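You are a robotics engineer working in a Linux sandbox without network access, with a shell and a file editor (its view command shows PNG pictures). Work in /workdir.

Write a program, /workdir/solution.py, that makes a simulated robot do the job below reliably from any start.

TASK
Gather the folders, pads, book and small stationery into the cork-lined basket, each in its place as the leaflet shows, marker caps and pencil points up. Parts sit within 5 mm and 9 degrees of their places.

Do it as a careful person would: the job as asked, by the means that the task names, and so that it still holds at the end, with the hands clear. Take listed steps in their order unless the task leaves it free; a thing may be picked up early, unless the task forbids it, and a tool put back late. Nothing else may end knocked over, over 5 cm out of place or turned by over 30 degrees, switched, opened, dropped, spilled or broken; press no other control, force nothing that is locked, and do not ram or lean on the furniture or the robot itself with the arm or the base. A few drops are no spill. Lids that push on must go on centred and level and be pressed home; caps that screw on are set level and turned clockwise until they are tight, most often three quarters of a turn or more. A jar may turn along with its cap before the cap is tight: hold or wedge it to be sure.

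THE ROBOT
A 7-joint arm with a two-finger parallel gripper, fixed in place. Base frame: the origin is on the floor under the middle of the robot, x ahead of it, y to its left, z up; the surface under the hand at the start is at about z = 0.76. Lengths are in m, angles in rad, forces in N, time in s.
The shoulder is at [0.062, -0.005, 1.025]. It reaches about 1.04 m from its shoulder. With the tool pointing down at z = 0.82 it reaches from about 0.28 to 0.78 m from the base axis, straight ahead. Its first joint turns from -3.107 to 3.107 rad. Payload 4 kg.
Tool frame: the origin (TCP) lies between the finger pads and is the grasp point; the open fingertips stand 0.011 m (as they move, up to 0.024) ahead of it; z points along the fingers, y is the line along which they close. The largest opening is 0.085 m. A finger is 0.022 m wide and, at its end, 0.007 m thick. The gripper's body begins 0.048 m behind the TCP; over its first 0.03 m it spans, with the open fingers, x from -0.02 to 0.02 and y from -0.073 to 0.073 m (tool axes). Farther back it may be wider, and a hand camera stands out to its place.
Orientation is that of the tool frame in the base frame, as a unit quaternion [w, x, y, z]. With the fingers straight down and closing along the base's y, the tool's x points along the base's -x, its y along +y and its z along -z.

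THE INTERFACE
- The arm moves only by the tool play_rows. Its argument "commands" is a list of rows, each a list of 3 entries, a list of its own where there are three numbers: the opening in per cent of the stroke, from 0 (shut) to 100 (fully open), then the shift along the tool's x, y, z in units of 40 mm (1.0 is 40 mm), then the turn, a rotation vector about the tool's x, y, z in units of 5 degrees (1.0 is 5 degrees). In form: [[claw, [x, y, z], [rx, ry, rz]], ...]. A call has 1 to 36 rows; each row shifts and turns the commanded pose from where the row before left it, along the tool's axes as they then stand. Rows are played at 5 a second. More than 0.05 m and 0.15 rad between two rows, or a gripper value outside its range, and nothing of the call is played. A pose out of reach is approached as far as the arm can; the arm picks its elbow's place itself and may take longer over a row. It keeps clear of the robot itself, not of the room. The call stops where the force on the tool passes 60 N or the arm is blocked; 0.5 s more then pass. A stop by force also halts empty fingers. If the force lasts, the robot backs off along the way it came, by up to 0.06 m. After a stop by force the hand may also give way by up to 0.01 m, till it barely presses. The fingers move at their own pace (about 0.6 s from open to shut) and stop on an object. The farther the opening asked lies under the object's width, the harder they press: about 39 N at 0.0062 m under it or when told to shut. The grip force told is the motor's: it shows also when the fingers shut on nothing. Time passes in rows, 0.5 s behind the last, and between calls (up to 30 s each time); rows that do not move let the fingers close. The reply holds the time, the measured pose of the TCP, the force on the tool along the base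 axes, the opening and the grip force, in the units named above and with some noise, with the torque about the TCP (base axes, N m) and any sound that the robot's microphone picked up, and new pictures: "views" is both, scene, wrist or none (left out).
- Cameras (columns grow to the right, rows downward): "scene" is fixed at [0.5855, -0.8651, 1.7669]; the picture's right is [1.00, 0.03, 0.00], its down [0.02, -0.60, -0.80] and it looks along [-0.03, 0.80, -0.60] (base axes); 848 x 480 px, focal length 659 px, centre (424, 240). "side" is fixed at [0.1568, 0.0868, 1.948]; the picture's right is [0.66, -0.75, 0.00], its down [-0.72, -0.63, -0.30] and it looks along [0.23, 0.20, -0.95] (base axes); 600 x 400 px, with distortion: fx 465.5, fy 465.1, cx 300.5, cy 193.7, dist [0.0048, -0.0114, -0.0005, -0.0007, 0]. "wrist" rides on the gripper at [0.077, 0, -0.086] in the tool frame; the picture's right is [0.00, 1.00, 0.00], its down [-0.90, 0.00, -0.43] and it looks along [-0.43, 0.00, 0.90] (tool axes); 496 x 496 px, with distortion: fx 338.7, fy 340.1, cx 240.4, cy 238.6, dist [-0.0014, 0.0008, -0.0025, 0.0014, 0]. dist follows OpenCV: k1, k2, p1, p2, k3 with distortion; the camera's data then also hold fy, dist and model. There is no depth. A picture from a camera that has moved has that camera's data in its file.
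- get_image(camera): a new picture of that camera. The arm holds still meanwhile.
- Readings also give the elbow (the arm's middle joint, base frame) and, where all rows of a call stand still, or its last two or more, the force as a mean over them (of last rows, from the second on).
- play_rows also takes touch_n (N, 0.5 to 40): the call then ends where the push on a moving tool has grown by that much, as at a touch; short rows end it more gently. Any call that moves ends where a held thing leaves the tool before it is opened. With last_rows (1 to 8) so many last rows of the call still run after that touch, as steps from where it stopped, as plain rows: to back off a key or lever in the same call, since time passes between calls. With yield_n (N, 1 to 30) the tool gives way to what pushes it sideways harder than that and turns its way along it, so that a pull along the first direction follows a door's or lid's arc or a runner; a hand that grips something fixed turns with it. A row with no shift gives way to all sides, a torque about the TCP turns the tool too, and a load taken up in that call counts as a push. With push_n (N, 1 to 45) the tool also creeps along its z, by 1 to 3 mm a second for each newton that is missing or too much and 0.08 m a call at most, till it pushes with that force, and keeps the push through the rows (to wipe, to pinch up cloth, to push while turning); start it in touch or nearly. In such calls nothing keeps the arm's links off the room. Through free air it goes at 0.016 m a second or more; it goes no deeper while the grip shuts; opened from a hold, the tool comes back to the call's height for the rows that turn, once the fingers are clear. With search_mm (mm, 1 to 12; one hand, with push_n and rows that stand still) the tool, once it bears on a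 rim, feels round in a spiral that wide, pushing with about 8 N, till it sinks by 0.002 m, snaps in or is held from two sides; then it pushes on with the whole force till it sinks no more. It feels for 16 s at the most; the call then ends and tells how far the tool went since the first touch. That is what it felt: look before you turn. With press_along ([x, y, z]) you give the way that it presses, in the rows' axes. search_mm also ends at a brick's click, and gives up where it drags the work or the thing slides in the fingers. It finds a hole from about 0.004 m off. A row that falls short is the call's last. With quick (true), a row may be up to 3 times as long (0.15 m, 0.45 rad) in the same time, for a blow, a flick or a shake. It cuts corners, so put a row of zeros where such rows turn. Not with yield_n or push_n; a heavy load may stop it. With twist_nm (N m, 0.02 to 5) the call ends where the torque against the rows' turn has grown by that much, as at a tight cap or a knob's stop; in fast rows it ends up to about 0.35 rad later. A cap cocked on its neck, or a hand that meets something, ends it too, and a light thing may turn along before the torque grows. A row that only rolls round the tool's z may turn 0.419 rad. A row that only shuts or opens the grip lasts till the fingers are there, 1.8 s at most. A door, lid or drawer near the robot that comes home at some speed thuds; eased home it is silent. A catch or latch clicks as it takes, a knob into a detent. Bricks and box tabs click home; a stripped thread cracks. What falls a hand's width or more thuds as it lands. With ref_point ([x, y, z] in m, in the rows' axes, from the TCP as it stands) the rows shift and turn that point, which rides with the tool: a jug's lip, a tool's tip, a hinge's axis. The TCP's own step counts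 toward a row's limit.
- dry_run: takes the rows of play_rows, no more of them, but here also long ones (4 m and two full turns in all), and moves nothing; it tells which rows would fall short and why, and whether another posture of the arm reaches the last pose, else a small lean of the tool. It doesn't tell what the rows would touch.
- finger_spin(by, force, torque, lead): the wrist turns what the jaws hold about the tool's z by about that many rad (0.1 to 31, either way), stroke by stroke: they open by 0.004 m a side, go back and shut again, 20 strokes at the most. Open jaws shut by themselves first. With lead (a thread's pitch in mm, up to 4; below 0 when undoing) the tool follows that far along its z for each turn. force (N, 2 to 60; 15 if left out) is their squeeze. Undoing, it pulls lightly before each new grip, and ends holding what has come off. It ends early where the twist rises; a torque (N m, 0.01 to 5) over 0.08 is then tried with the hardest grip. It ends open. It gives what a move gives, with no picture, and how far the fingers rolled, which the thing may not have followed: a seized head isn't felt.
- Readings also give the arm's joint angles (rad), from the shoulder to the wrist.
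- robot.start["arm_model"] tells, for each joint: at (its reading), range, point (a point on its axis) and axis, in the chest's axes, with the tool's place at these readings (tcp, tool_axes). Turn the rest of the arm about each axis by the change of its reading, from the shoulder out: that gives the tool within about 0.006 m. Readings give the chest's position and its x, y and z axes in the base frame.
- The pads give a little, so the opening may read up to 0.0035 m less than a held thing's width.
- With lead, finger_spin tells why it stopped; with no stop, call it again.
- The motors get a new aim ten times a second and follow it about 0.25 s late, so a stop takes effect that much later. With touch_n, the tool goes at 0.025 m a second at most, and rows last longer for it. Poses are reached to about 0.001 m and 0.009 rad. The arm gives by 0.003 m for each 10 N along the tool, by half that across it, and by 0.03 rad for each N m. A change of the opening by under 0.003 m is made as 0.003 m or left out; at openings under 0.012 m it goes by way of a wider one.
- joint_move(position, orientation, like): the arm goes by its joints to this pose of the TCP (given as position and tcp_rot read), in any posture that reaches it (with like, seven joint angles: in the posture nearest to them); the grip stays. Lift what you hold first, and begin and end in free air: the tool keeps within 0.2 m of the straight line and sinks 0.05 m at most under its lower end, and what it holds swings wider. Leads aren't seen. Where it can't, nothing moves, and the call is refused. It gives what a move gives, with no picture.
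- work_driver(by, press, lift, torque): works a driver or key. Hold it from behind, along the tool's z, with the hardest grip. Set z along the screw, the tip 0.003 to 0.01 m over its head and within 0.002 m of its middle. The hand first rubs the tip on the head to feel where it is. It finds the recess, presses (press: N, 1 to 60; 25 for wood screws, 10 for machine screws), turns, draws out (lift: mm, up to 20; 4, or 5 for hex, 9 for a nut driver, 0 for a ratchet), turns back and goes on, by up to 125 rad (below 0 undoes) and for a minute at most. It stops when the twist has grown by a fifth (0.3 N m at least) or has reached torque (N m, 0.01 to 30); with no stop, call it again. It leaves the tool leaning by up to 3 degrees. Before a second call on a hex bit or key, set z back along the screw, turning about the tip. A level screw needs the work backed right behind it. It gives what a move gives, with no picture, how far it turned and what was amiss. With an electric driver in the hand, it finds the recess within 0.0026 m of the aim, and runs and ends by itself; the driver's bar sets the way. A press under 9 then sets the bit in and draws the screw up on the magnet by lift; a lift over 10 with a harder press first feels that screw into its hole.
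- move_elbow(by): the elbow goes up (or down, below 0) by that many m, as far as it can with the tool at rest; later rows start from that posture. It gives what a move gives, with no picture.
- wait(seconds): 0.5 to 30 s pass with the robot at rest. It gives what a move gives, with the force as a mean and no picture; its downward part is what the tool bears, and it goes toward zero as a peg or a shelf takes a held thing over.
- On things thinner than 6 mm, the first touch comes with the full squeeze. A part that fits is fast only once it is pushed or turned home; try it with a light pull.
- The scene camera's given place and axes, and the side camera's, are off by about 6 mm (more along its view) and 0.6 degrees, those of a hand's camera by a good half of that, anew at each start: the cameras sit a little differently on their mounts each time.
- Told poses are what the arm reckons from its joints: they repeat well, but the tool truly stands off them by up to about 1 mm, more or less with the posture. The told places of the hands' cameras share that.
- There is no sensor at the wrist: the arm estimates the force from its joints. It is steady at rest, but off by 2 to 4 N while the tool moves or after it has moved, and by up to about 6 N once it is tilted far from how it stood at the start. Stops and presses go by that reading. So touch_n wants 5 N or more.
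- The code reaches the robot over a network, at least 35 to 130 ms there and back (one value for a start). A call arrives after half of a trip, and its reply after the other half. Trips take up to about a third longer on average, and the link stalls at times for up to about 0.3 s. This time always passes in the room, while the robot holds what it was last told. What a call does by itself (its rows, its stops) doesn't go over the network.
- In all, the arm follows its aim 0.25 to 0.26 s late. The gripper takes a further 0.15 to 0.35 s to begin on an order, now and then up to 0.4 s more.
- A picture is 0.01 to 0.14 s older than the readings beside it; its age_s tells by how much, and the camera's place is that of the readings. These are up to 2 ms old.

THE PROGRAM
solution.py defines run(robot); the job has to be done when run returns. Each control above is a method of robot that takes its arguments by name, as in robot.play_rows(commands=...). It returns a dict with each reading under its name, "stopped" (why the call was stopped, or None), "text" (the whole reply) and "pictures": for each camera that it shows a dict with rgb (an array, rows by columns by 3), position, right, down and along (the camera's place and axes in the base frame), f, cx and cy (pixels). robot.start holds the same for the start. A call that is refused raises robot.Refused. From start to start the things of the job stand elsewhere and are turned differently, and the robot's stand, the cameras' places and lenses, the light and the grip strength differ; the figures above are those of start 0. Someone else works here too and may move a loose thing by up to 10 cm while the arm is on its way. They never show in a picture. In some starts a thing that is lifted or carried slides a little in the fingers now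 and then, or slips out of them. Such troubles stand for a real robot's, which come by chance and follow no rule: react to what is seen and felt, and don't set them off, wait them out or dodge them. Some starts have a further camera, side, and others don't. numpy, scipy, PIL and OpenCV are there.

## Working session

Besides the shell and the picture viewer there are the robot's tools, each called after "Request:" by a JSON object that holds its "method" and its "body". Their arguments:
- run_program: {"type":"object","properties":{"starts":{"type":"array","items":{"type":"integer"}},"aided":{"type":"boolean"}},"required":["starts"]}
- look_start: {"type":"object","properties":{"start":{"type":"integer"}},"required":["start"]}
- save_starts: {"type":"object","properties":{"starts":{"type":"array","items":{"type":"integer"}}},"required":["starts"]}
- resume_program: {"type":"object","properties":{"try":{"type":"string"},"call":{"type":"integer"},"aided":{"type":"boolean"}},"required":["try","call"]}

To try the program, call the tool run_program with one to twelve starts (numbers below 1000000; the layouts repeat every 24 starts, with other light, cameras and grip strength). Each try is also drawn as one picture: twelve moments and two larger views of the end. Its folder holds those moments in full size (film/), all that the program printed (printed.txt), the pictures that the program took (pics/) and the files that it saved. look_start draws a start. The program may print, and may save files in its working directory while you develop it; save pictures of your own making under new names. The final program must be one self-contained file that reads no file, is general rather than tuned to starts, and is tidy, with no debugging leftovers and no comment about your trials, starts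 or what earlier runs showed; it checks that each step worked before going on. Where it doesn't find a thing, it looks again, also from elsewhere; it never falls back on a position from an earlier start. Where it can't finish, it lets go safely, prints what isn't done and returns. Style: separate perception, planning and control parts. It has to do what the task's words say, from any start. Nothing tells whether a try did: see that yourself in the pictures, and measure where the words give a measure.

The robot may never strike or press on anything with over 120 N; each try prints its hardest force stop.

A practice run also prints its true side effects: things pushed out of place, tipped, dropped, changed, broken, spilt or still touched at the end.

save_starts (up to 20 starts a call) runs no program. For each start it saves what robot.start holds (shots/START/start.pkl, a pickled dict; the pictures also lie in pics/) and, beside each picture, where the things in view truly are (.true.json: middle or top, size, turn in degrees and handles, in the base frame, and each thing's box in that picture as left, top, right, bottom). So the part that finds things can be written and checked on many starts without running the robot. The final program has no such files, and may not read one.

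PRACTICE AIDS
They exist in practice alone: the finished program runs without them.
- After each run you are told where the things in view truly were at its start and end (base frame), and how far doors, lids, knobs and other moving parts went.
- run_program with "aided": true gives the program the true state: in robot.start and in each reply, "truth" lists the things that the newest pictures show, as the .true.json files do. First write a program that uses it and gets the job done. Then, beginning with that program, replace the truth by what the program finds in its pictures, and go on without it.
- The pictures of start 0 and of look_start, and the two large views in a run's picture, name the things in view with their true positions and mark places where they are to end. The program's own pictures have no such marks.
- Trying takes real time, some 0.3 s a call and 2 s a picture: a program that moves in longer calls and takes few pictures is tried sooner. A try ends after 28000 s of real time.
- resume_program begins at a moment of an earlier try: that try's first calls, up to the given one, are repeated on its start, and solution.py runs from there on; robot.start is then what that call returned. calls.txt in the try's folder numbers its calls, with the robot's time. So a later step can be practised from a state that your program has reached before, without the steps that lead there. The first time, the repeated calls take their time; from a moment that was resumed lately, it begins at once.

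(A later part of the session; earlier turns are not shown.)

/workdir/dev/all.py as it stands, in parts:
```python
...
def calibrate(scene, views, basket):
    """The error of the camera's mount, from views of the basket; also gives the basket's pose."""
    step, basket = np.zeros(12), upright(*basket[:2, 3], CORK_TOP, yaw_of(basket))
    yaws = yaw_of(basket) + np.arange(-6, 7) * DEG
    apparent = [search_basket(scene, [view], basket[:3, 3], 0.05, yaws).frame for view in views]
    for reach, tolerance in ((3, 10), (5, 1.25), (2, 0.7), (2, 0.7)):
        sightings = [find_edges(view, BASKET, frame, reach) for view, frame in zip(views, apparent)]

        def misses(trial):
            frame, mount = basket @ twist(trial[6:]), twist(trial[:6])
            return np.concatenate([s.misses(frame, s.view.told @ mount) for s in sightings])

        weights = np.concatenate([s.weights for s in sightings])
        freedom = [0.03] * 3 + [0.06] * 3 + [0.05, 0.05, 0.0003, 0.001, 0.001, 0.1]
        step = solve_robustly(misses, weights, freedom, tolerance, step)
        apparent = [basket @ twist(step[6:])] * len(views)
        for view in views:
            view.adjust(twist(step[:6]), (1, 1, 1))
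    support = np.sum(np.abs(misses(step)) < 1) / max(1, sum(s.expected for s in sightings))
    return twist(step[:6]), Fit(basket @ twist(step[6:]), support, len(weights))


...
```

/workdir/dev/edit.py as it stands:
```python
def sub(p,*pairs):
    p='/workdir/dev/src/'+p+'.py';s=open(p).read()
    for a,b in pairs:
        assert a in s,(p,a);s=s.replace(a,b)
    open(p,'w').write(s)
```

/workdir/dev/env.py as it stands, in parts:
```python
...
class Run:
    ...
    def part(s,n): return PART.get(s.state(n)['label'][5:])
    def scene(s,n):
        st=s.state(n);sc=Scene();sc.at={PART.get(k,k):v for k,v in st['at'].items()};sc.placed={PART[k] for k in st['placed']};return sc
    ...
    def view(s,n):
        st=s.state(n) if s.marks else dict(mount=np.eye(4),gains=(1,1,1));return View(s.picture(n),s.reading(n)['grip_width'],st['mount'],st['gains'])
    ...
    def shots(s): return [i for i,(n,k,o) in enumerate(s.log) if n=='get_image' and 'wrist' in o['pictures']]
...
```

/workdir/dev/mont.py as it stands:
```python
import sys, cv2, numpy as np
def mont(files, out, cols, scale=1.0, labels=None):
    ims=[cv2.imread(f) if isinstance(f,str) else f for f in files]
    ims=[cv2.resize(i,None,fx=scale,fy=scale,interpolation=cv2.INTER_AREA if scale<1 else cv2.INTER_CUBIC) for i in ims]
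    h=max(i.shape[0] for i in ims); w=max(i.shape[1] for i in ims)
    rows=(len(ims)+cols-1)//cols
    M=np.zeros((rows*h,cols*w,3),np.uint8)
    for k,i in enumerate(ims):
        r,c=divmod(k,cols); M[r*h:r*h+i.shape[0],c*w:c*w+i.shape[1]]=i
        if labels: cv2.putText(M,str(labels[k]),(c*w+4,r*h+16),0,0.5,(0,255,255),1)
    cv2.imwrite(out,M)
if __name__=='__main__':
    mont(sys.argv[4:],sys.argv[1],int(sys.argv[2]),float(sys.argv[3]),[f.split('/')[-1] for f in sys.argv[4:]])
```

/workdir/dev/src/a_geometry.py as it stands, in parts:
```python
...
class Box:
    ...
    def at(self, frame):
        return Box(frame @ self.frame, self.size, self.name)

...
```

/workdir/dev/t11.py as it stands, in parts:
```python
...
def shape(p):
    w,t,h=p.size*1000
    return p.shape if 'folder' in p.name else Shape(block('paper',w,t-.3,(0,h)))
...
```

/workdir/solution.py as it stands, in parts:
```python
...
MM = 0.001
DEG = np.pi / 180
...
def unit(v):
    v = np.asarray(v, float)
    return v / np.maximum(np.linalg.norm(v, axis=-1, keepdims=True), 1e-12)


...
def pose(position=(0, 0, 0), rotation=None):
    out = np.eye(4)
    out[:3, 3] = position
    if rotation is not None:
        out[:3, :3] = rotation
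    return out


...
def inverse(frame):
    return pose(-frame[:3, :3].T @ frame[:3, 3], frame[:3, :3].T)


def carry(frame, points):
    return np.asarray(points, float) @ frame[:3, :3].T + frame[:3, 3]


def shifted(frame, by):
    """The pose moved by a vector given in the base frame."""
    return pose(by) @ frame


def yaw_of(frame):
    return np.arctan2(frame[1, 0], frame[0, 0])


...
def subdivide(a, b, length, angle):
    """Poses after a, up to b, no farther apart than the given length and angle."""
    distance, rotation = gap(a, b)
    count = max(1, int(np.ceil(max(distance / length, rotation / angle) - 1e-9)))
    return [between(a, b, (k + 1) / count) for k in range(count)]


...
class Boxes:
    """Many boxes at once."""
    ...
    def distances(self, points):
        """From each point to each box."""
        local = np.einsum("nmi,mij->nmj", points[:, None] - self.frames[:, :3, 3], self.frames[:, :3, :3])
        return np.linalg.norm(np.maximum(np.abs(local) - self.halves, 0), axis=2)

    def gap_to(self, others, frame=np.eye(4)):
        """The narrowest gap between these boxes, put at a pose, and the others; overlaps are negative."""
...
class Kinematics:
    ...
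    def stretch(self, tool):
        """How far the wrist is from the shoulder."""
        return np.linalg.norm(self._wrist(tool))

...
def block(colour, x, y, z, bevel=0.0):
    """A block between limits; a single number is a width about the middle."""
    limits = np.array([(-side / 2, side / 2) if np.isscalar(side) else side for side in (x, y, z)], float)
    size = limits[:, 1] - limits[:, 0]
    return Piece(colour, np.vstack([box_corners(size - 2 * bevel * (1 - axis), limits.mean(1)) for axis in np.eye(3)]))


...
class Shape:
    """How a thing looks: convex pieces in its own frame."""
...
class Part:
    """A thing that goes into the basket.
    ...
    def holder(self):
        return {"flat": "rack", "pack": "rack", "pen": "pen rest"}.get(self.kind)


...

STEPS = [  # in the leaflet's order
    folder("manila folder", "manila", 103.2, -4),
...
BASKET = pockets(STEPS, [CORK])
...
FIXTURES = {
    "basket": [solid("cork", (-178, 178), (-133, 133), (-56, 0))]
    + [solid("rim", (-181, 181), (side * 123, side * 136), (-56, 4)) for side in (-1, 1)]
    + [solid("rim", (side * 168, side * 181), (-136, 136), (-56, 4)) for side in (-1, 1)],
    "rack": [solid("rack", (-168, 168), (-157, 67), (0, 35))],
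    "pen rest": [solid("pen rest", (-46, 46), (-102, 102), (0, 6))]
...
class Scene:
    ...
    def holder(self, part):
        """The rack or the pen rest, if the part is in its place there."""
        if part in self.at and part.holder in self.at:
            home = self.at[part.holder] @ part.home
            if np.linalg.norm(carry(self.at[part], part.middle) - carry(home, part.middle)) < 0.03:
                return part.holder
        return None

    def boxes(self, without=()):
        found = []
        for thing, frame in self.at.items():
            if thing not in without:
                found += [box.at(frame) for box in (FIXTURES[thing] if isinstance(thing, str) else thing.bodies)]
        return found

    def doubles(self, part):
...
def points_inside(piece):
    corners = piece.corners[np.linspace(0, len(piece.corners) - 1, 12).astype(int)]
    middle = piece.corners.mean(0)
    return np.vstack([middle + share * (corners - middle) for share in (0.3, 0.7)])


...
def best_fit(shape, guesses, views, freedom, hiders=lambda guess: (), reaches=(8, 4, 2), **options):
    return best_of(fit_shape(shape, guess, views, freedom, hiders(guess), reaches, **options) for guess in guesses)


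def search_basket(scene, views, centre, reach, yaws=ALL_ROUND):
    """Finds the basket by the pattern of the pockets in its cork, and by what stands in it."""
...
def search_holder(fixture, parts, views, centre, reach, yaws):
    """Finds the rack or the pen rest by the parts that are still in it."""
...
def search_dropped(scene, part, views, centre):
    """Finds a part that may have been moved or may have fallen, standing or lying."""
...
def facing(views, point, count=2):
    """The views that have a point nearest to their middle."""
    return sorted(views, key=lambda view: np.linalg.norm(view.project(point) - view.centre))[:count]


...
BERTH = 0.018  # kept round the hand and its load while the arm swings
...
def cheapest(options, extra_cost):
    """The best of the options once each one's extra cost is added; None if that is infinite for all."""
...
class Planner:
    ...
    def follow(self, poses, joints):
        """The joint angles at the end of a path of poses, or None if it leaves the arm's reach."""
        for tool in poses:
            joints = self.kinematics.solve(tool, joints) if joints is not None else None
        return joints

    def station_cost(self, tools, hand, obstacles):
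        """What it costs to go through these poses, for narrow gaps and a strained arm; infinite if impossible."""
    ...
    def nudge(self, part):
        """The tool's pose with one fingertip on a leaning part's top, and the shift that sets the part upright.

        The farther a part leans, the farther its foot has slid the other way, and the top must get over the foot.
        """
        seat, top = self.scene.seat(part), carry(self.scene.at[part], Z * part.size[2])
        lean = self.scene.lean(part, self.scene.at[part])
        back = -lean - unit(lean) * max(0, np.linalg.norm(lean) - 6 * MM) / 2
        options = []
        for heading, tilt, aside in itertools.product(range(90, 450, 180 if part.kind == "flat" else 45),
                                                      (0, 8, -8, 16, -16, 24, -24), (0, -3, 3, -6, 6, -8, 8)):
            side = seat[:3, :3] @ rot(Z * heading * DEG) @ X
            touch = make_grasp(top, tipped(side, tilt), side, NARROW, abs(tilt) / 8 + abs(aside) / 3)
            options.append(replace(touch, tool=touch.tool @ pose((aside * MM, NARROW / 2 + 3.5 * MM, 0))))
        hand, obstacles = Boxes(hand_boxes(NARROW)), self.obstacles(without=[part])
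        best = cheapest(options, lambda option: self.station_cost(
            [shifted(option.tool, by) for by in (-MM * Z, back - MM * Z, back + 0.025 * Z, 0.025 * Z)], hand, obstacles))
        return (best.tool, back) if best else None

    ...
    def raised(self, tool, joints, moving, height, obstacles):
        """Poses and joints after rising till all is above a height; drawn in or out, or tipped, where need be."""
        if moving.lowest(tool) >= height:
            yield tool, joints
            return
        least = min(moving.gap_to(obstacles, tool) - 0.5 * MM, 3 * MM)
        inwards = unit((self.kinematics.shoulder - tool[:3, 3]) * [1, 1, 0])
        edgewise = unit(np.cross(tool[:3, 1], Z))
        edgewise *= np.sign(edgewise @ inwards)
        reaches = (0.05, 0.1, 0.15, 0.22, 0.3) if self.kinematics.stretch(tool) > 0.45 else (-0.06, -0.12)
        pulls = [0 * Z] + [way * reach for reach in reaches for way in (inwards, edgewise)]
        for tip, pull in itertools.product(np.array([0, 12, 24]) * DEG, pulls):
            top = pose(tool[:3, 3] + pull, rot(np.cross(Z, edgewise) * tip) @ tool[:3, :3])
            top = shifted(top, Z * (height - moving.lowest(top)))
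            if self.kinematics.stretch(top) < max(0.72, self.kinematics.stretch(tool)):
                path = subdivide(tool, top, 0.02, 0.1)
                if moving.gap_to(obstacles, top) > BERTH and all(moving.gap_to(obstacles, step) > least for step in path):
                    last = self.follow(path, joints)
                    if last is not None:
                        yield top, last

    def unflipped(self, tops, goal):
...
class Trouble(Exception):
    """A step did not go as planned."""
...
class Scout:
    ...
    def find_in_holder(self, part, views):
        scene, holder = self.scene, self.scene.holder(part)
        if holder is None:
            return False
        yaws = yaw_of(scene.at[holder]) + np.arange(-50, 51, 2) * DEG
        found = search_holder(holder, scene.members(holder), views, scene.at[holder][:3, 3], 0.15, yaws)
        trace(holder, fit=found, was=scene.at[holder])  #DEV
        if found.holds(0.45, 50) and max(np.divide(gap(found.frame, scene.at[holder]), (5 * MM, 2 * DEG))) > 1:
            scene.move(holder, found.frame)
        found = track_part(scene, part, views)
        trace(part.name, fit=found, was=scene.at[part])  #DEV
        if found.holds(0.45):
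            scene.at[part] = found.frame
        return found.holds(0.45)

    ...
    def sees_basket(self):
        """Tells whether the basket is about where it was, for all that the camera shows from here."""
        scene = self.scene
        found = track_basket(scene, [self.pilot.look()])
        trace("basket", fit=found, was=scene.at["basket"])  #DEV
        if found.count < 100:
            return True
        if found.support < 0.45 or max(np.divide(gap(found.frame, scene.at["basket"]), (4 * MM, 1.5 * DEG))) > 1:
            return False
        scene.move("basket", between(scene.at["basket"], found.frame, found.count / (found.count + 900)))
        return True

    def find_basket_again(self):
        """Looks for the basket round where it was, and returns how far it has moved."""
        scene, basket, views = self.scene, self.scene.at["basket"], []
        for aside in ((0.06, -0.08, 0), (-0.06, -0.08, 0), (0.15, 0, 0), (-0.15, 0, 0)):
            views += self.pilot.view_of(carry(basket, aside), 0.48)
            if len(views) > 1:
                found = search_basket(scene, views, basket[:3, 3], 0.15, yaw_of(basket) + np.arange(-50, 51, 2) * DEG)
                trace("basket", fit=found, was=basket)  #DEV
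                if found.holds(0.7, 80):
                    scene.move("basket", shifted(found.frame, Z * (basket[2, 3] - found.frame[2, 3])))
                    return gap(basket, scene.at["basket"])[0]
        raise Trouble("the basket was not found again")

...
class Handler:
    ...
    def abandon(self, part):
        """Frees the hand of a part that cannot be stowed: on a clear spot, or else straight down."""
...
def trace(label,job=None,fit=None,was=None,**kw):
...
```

```bash
cd /workdir/dev; python3 - <<'E'
from edit import sub
sub('i_job',('''            except Trouble as trouble:
                trace("TROUBLE", why=trouble)  #DEV
                self.arm.robot.get_image(camera="scene")  #DEV
                self.troubles[part] = trouble
                if isinstance(trouble, Lost):
                    break
        if self.pilot.load:
            self.handler.abandon(part)
''','''            except Trouble as trouble:
                trace("TROUBLE", why=trouble)  #DEV
                self.arm.robot.get_image(camera="scene")  #DEV
                self.troubles[part] = trouble
                if isinstance(trouble, Lost):
                    self.write_off(part)
                    return
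        if self.pilot.load:
            self.handler.abandon(part)

    def write_off(self, part):
        """Goes on without a lost part, unless it is a large one that has fallen."""
        if self.scene.holder(part) is None:
            self.scene.at.pop(part, None)
            if part.kind == "flat":
                raise Trouble(f"the {part.name} may be lying in the way")
'''))
E
cd /workdir; cat dev/build.py; python3 dev/build.py final; wc solution.py; awk 'length>120 {print FILENAME": "FNR": "length}' solution.py; python3 - <<'E'
import ast,re,collections
s=open('/workdir/solution.py').read();t=ast.parse(s)
names=collections.Counter(re.findall(r'[A-Za-z_][A-Za-z_0-9]*',s))
for n in ast.walk(t):
    if isinstance(n,(ast.FunctionDef,ast.ClassDef)) and names[n.name]<2: print('unused def',n.name)
    if isinstance(n,ast.Name) and isinstance(n.ctx,ast.Store) and names[n.id]<2: print('unused name',n.id,n.lineno)
    if isinstance(n,ast.Attribute) and isinstance(n.ctx,ast.Store) and names[n.attr]<2: print('unused attr',n.attr,n.lineno)
    if isinstance(n,(ast.Import,ast.ImportFrom)):
        for a in n.names:
            if names[(a.asname or a.name).split('.')[-1]]<2: print('unused import',a.name)
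    if isinstance(n,ast.FunctionDef):
        used={x.id for x in ast.walk(n) if isinstance(x,ast.Name) and isinstance(x.ctx,ast.Load)}
        for a in n.args.args:
            if a.arg not in used and a.arg!='self': print('unused arg',n.name,a.arg)
        for x in ast.walk(n):
            if isinstance(x,ast.Name) and isinstance(x.ctx,ast.Store) and x.id not in used and x.id!='_': print('unused local',n.name,x.id)
E
cat dev/src/a_geometry.py; sed -n 46,170p dev/src/c1_shapes.py
```

```text
import glob,sys,re
src=''.join(open(f).read() for f in sorted(glob.glob('/workdir/dev/src/*.py')))
devsrc=src.rstrip()+'\n\n\n'+open('/workdir/dev/rec.py').read()
def load_all(g): open('/workdir/dev/all.py','w').write(devsrc); exec(compile(devsrc,'/workdir/dev/all.py','exec'),g)
if __name__=='__main__':
    if sys.argv[1:]==['final']:
        open('/workdir/solution.py','w').write(''.join(l for l in src.splitlines(True) if not l.rstrip().endswith('#DEV')).rstrip()+'\n')
    else:
        open('/workdir/solution.py','w').write(devsrc+''.join('\n\n'+open(f).read() for f in sys.argv[1:]))
    open('/workdir/dev/all.py','w').write(devsrc)
  2273  13140 107452 solution.py
solution.py: 484: 121
solution.py: 621: 126
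solution.py: 925: 121
solution.py: 1002: 122
solution.py: 1065: 122
solution.py: 1090: 128
solution.py: 1495: 121
solution.py: 1546: 122
solution.py: 1830: 124
solution.py: 1833: 124
solution.py: 1834: 130
solution.py: 1845: 123
unused arg outline eye
unused def __post_init__
"""Fills the cork-lined basket with the stationery, step by step as its leaflet shows.

Parts: geometry helpers, what is known of the things, perception, planning, control, the job.
Poses are 4x4 matrices in the base frame; lengths are in metres, angles in radians.
"""
import contextlib
import itertools
from dataclasses import dataclass, field, replace

import cv2
import numpy as np
from scipy.spatial import ConvexHull, Delaunay
from scipy.spatial.transform import Rotation

# ======================================================================================
# Geometry
# ======================================================================================

MM = 0.001
DEG = np.pi / 180
X, Y, Z = np.eye(3)


def unit(v):
    v = np.asarray(v, float)
    return v / np.maximum(np.linalg.norm(v, axis=-1, keepdims=True), 1e-12)


def rot(vector):
    """Rotation matrix of a rotation vector."""
    return cv2.Rodrigues(np.asarray(vector, float).reshape(3, 1))[0]


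def rotvec(matrix):
    return Rotation.from_matrix(matrix[:3, :3]).as_rotvec()


def pose(position=(0, 0, 0), rotation=None):
    out = np.eye(4)
    out[:3, 3] = position
    if rotation is not None:
        out[:3, :3] = rotation
    return out


def turn(vector):
    return pose(rotation=rot(vector))


def upright(x, y, z, yaw):
    return pose((x, y, z), rot(Z * yaw))


def twist(six):
    """Pose of a shift and a rotation vector."""
    return pose(six[:3], rot(six[3:6]))


def inverse(frame):
    return pose(-frame[:3, :3].T @ frame[:3, 3], frame[:3, :3].T)


def carry(frame, points):
    return np.asarray(points, float) @ frame[:3, :3].T + frame[:3, 3]


def shifted(frame, by):
    """The pose moved by a vector given in the base frame."""
    return pose(by) @ frame


def yaw_of(frame):
    return np.arctan2(frame[1, 0], frame[0, 0])


def wrap(angle):
    return (angle + np.pi) % (2 * np.pi) - np.pi


def gap(a, b):
    """Distance and angle between two poses."""
    return np.linalg.norm(a[:3, 3] - b[:3, 3]), np.linalg.norm(rotvec(a[:3, :3].T @ b[:3, :3]))


def between(a, b, share):
    step = rotvec(a[:3, :3].T @ b[:3, :3])
    return pose(a[:3, 3] + share * (b[:3, 3] - a[:3, 3]), a[:3, :3] @ rot(share * step))


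def subdivide(a, b, length, angle):
    """Poses after a, up to b, no farther apart than the given length and angle."""
    distance, rotation = gap(a, b)
    count = max(1, int(np.ceil(max(distance / length, rotation / angle) - 1e-9)))
    return [between(a, b, (k + 1) / count) for k in range(count)]


def box_corners(size, centre=(0, 0, 0)):
    return np.array(list(itertools.product((-0.5, 0.5), repeat=3))) * size + centre


@dataclass
class Box:
    frame: np.ndarray
    size: np.ndarray
    name: str = ""

    @staticmethod
    def spanning(x, y, z, name=""):
        """The box between the given limits along the three axes."""
        limits = np.sort(np.array([x, y, z], float), axis=1)
        return Box(pose(limits.mean(1)), limits[:, 1] - limits[:, 0], name)

    @staticmethod
    def bar(a, b, width, thickness, name=""):
        """A bar from a to b with its ends drawn out; the width lies along x where it can."""
        a, b = np.asarray(a, float), np.asarray(b, float)
        along = unit(b - a)
        across = unit(np.cross(along, X if abs(along[0]) < 0.9 else Y))
        axes = np.array([np.cross(across, along), across, along]).T
        return Box(pose((a + b) / 2, axes), np.array([width, thickness, np.linalg.norm(b - a) + thickness]), name)

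    def at(self, frame):
        return Box(frame @ self.frame, self.size, self.name)

    def grown(self, by):
        return Box(self.frame, self.size + 2 * np.asarray(by), self.name)

    def corners(self):
        return carry(self.frame, box_corners(self.size))

    def blocks(self, eye, points):
        """Which of the points the box hides from the eye."""
        back = inverse(self.frame)
        start = carry(back, eye)
        way = carry(back, points) - start
        way[np.abs(way) < 1e-12] = 1e-12
        a, b = (-self.size / 2 - start) / way, (self.size / 2 - start) / way
        enter, leave = np.minimum(a, b).max(-1), np.maximum(a, b).min(-1)
        return (enter < leave) & (enter < 1) & (leave > 0)


class Boxes:
    """Many boxes at once."""

    WIDE = 0.03  # wider gaps all read as this

    def __init__(self, boxes):
        self.frames = np.array([box.frame for box in boxes]).reshape(-1, 4, 4)
        self.halves = np.array([box.size for box in boxes]).reshape(-1, 3) / 2

    def lowest(self, frame):
        frames = frame @ self.frames
        return np.min(frames[:, 2, 3] - np.sum(np.abs(frames[:, 2, :3]) * self.halves, axis=1))

    def distances(self, points):
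        """From each point to each box."""
        local = np.einsum("nmi,mij->nmj", points[:, None] - self.frames[:, :3, 3], self.frames[:, :3, :3])
        return np.linalg.norm(np.maximum(np.abs(local) - self.halves, 0), axis=2)

    def gap_to(self, others, frame=np.eye(4)):
        """The narrowest gap between these boxes, put at a pose, and the others; overlaps are negative."""
        frames = frame @ self.frames
        i, j = np.nonzero(others.distances(frames[:, :3, 3]) - np.linalg.norm(self.halves, axis=1)[:, None] < self.WIDE)
        if not len(i):
            return self.WIDE
        mine, theirs = frames[i, :3, :3], others.frames[j, :3, :3]
        my_axes, their_axes = mine.transpose(0, 2, 1), theirs.transpose(0, 2, 1)
        crossed = np.cross(my_axes[:, :, None], their_axes[:, None, :]).reshape(-1, 9, 3)
        axes = unit(np.concatenate([my_axes, their_axes, crossed], axis=1))
        apart = np.abs(axes @ (frames[i, :3, 3:] - others.frames[j, :3, 3:]))
        apart -= np.abs(axes @ mine) @ self.halves[i][:, :, None] + np.abs(axes @ theirs) @ others.halves[j][:, :, None]
        apart[np.linalg.norm(axes, axis=2) < 0.5] = -np.inf
        return min(apart.max(1).min(), self.WIDE)


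@dataclass
class Outline:
    """Points on edges, with the edge's direction, the way out of the thing and the colour inside."""

    points: np.ndarray
    tangents: np.ndarray
    normals: np.ndarray
    colours: np.ndarray

    @staticmethod
    def joined(outlines):
        return Outline(*(np.concatenate(column) for column in zip(*(vars(o).values() for o in outlines))))

    def only(self, chosen):
        return Outline(*(column[chosen] for column in vars(self).values()))

    def at(self, frame):
        axes = frame[:3, :3].T
        return Outline(carry(frame, self.points), self.tangents @ axes, self.normals @ axes, self.colours)


class Piece:
    """A convex piece of one colour, given by its corners in millimetres."""

    def __init__(self, colour, corners):
        hull = ConvexHull(np.asarray(corners, float) * MM)
        self.colour = colour
        self.corners = hull.points[hull.vertices]
        self.planes = hull.equations
        edges = [
            (face, other, *np.delete(hull.simplices[face], k))
            for face, neighbours in enumerate(hull.neighbors)
            for k, other in enumerate(neighbours)
            if face < other and self.planes[face, :3] @ self.planes[other, :3] < 1 - 1e-9
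        ]
        self.faces, self.ends = np.array(edges)[:, :2], hull.points[np.array(edges)[:, 2:]]

    def silhouette(self, eye, spacing):
        facing = self.planes[:, :3] @ eye + self.planes[:, 3] > 0
        ends = self.ends[facing[self.faces[:, 0]] != facing[self.faces[:, 1]]]
        counts = np.maximum(1, np.round(np.linalg.norm(ends[:, 1] - ends[:, 0], axis=1) / spacing)).astype(int)
        shares = np.concatenate([(np.arange(n) + 0.5) / n for n in counts])[:, None]
        a, b = np.repeat(ends, counts, axis=0).transpose(1, 0, 2)
        normals = unit(np.cross(b - a, a - eye))
        normals *= np.sign(np.sum(normals * (a - self.corners.mean(0)), axis=1))[:, None]
        return Outline(a + shares * (b - a), unit(b - a), normals, np.full(len(a), self.colour, object))

    def crossed(self, eye, points, reach):
        """Which rays from the eye meet the piece within the given share of the way to their point."""
        rate = (points - eye) @ self.planes[:, :3].T
        rate[np.abs(rate) < 1e-12] = 1e-12
        share = -(self.planes[:, :3] @ eye + self.planes[:, 3]) / rate
        enter, leave = np.where(rate < 0, share, 0).max(1), np.where(rate > 0, share, np.inf).min(1)
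        return (enter < leave) & (enter < reach)


def block(colour, x, y, z, bevel=0.0):
    """A block between limits; a single number is a width about the middle."""
    limits = np.array([(-side / 2, side / 2) if np.isscalar(side) else side for side in (x, y, z)], float)
    size = limits[:, 1] - limits[:, 0]
    return Piece(colour, np.vstack([box_corners(size - 2 * bevel * (1 - axis), limits.mean(1)) for axis in np.eye(3)]))


def rod(colour, *rings):
    """A round piece along z, by the height and diameter of its rings."""
    angles = np.linspace(0, 2 * np.pi, 16 if rings[0][1] > 10 else 8, endpoint=False)
    return Piece(colour, [(d / 2 * np.cos(a), d / 2 * np.sin(a), z) for z, d in rings for a in angles])


class Shape:
    """How a thing looks: convex pieces in its own frame."""

    def __init__(self, *pieces):
        self.pieces = pieces

    def outline(self, eye, spacing):
        parts = []
        for piece in self.pieces:
            outline = piece.silhouette(eye, spacing)
            beside = outline.points + 0.3 * MM * outline.normals
            hidden = np.zeros(len(beside), bool)
            for other in self.pieces:
                if other is not piece:
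                    hidden |= other.crossed(eye, beside, np.inf if other.colour == piece.colour else 0.99)
            parts.append(outline.only(~hidden))
        return Outline.joined(parts)


class Assembly:
    """Shapes that keep their places to each other."""

    def __init__(self, members):
        self.members = list(members)

    def outline(self, eye, spacing):
        return Outline.joined(shape.outline(carry(inverse(at), eye), spacing).at(at) for shape, at in self.members)


class Pattern:
    """Flat rectangles and circles, darker inside than the surface round them, or the other way round."""

    def __init__(self, rectangles, circles=(), borders=()):
        self.rectangles, self.circles, self.borders = list(rectangles), list(circles), list(borders)

    def outline(self, eye, spacing):
        points, normals = [], []
        for sign, (*centre, width, height) in [(-1, r) for r in self.rectangles] + [(1, r) for r in self.borders]:
            for along, across, length, breadth in ((X, Y, width, height), (Y, X, height, width)):
                count = max(2, int(length / spacing))
                for side, share in itertools.product((-1, 1), np.linspace(-1, 1, count)):
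                    points.append(np.r_[centre, 0] + along * share * (length / 2 - 3 * MM) + across * side * breadth / 2)
                    normals.append(sign * side * across)
        for *centre, diameter in self.circles:
            for angle in np.arange(12) * np.pi / 6:
                normals.append(-np.array([np.cos(angle), np.sin(angle), 0]))
                points.append(np.r_[centre, 0] - normals[-1] * diameter / 2)
        normals = np.array(normals)
        return Outline(np.array(points), np.cross(normals, Z), normals, np.full(len(normals), RELIEF, object))
```

```bash
cd /workdir; awk 'length>120 {print FNR": "$0}' solution.py; grep -n "^class Scout" -B4 solution.py; grep -n "^class Handler" -B4 solution.py
```

```text
484:                     points.append(np.r_[centre, 0] + along * share * (length / 2 - 3 * MM) + across * side * breadth / 2)
621:     Part("pink cube", (45, 45, 41.6), Shape(block("pink", 45, 45, (0, 41.6))), (66.1, -88.7, 49, 49), 14.5, "small", turns=4),
925:         return [part for part in STEPS if (part in self.placed if fixture == "basket" else self.holder(part) == fixture)]
1002:     return best_fit(BASKET, guesses, views, (0.01, 0.01, 0.0005 if scene.placed else 0.005, 0.002, 0.002, 0.05), contents)
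1065:     marks = [(p.colour, 1, carry(rest, points_inside(p))) for p in (part.shape.pieces if part.kind == "pen" else [piece])]
1090:         if fixture in scene.at and Boxes(FIXTURES[fixture]).distances(carry(inverse(scene.at[fixture]), [centre])).min() < 0.06:
1495:             [shifted(option.tool, by) for by in (-MM * Z, back - MM * Z, back + 0.025 * Z, 0.025 * Z)], hand, obstacles))
1546:                 if moving.gap_to(obstacles, top) > BERTH and all(moving.gap_to(obstacles, step) > least for step in path):
1830:             found = search_leaflet(views, carry(basket, (0.35, 0.2, 0)), 0.25, yaw_of(basket) + np.arange(-50, 51, 3) * DEG)
1833:             centre, parts = carry(basket, X * (-0.36 if thing == "rack" else 0.34)), [p for p in STEPS if p.holder == thing]
1834:             found = search_holder(thing, parts, facing(views, centre), centre, 0.25, yaw_of(basket) + np.arange(30, 151, 2) * DEG)
1845:         scene, spots = self.scene, carry(self.scene.at["basket"], [(*spot, 0) for spot in self.SURVEY + self.WIDER_SURVEY])
1776-                return []
1777-            self.unwind()
1778-
1779-
1780:class Scout:
1943-                    return True
1944-        return False
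1945-
1946-
1947:class Handler:
```

```bash
cd /workdir/dev; python3 - <<'E'
from edit import sub
sub('a_geometry',('''def wrap(angle):''','''def yaws_from(frame, first, last, step):
    """A range of headings, given in degrees from that of a pose."""
    return yaw_of(frame) + np.arange(first, last + 1, step) * DEG


def wrap(angle):'''))
sub('c1_shapes',('''                count = max(2, int(length / spacing))
                for side, share in itertools.product((-1, 1), np.linspace(-1, 1, count)):
                    points.append(np.r_[centre, 0] + along * share * (length / 2 - 3 * MM) + across * side * breadth / 2)
''','''                offsets = np.linspace(-1, 1, max(2, int(length / spacing))) * (length / 2 - 3 * MM)
                for side, offset in itertools.product((-1, 1), offsets):
                    points.append(np.r_[centre, 0] + along * offset + across * side * breadth / 2)
'''))
sub('c2_things',('''    Part("pink cube", (45, 45, 41.6), Shape(block("pink", 45, 45, (0, 41.6))), (66.1, -88.7, 49, 49), 14.5, "small", turns=4),
    Part("staple box", (60, 20, 38), Shape(block("blue", 60, 20, (0, 38))), (-11.8, -94.6, 64.2, 24), 14.5, "small",
         turns=2),
''','''    cuboid("pink cube", "pink", (45, 45, 41.6), (66.1, -88.7, 49, 49), 4),
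    cuboid("staple box", "blue", (60, 20, 38), (-11.8, -94.6, 64.2, 24), 2),
'''),('''STEPS = [''','''def cuboid(name, colour, size, mouth, turns):
    return Part(name, size, Shape(block(colour, size[0], size[1], (0, size[2]))), mouth, 14.5, "small", turns=turns)


STEPS = ['''))
sub('d3_scene',('''        return [part for part in STEPS if (part in self.placed if fixture == "basket" else self.holder(part) == fixture)]
''','''        if fixture == "basket":
            return [part for part in STEPS if part in self.placed]
        return [part for part in STEPS if self.holder(part) == fixture]
'''),('''    return best_fit(BASKET, guesses, views, (0.01, 0.01, 0.0005 if scene.placed else 0.005, 0.002, 0.002, 0.05), contents)
''','''    freedom = (0.01, 0.01, 0.0005 if scene.placed else 0.005, 0.002, 0.002, 0.05)
    return best_fit(BASKET, guesses, views, freedom, contents)
'''),('''    marks = [(p.colour, 1, carry(rest, points_inside(p))) for p in (part.shape.pieces if part.kind == "pen" else [piece])]
''','''    telling = part.shape.pieces if part.kind == "pen" else [piece]
    marks = [(p.colour, 1, carry(rest, points_inside(p))) for p in telling]
'''),('''        if fixture in scene.at and Boxes(FIXTURES[fixture]).distances(carry(inverse(scene.at[fixture]), [centre])).min() < 0.06:
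            levels.append(level)
''','''        if fixture in scene.at and Boxes(scene.boxes_of(fixture)).distances(np.array([centre])).min() < 0.06:
            levels.append(level)
'''),('''    def boxes(self, without=()):
        found = []
        for thing, frame in self.at.items():
            if thing not in without:
                found += [box.at(frame) for box in (FIXTURES[thing] if isinstance(thing, str) else thing.bodies)]
        return found
''','''    def boxes_of(self, thing):
        return [box.at(self.at[thing]) for box in (FIXTURES[thing] if thing in FIXTURES else thing.bodies)]

    def boxes(self, without=()):
        return [box for thing in self.at if thing not in without for box in self.boxes_of(thing)]
'''),('''    yaws = yaw_of(basket) + np.arange(-6, 7) * DEG
    apparent = [search_basket(scene, [view], basket[:3, 3], 0.05, yaws).frame for view in views]
''','''    apparent = [search_basket(scene, [view], basket[:3, 3], 0.05, yaws_from(basket, -6, 6, 1)).frame for view in views]
'''))
sub('e_planning',('''        best = cheapest(options, lambda option: self.station_cost(
            [shifted(option.tool, by) for by in (-MM * Z, back - MM * Z, back + 0.025 * Z, 0.025 * Z)], hand, obstacles))
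''','''        stops = (-MM * Z, back - MM * Z, back + 0.025 * Z, 0.025 * Z)
        best = cheapest(options, lambda o: self.station_cost([shifted(o.tool, by) for by in stops], hand, obstacles))
'''),('''            if self.kinematics.stretch(top) < max(0.72, self.kinematics.stretch(tool)):
                path = subdivide(tool, top, 0.02, 0.1)
                if moving.gap_to(obstacles, top) > BERTH and all(moving.gap_to(obstacles, step) > least for step in path):
                    last = self.follow(path, joints)
                    if last is not None:
                        yield top, last
''','''            if self.kinematics.stretch(top) < farthest and moving.gap_to(obstacles, top) > BERTH:
                path = subdivide(tool, top, 0.02, 0.1)
                if all(moving.gap_to(obstacles, step) > least for step in path):
                    last = self.follow(path, joints)
                    if last is not None:
                        yield top, last
'''),('''        inwards = unit((self.kinematics.shoulder''','''        farthest = max(0.72, self.kinematics.stretch(tool))
        inwards = unit((self.kinematics.shoulder'''))
sub('g_scout',('''0.25, yaw_of(basket) + np.arange(-50, 51, 3) * DEG)''','''0.25, yaws_from(basket, -50, 50, 3))'''),
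('''            centre, parts = carry(basket, X * (-0.36 if thing == "rack" else 0.34)), [p for p in STEPS if p.holder == thing]
            found = search_holder(thing, parts, facing(views, centre), centre, 0.25, yaw_of(basket) + np.arange(30, 151, 2) * DEG)
''','''            centre = carry(basket, X * (-0.36 if thing == "rack" else 0.34))
            parts = [part for part in STEPS if part.holder == thing]
            found = search_holder(thing, parts, facing(views, centre), centre, 0.25, yaws_from(basket, 30, 150, 2))
'''),('''        scene, spots = self.scene, carry(self.scene.at["basket"], [(*spot, 0) for spot in self.SURVEY + self.WIDER_SURVEY])
''','''        scene = self.scene
        spots = carry(scene.at["basket"], [(*spot, 0) for spot in self.SURVEY + self.WIDER_SURVEY])
'''),('''        yaws = yaw_of(scene.at[holder]) + np.arange(-50, 51, 2) * DEG
''','''        yaws = yaws_from(scene.at[holder], -50, 50, 2)
'''),('''0.15, yaw_of(basket) + np.arange(-50, 51, 2) * DEG)''','''0.15, yaws_from(basket, -50, 50, 2))'''))
E
cd /workdir; python3 dev/build.py final; awk 'length>120 {print FNR": "$0}' solution.py; python3 dev/build.py; cd dev; (timeout 300 python3 jit.py 5 6 > j1.txt 2>&1 &) ; timeout 300 python3 jit.py 4 7; sleep 10; cat j1.txt; python3 - <<'E'
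from env import *
R=Run('015_start52');n=[i for i in R.shots() if i>559][:2];sc=R.scene(n[0]);p=R.part(n[0]);vs=[R.view(i) for i in n]
f=search_dropped(sc,p,vs,carry(sc.at[p],p.middle));print(p.name,f.support,f.count)
E
```

```text
4 26s 
7 27s 
5 32s 
6 24s 
pink cube 0.9870859486344582 80
```

```bash
cd /workdir/dev; nohup python3 jit.py $(seq 200 239) > j2.txt 2>&1 &
```

```text
(no output)
```

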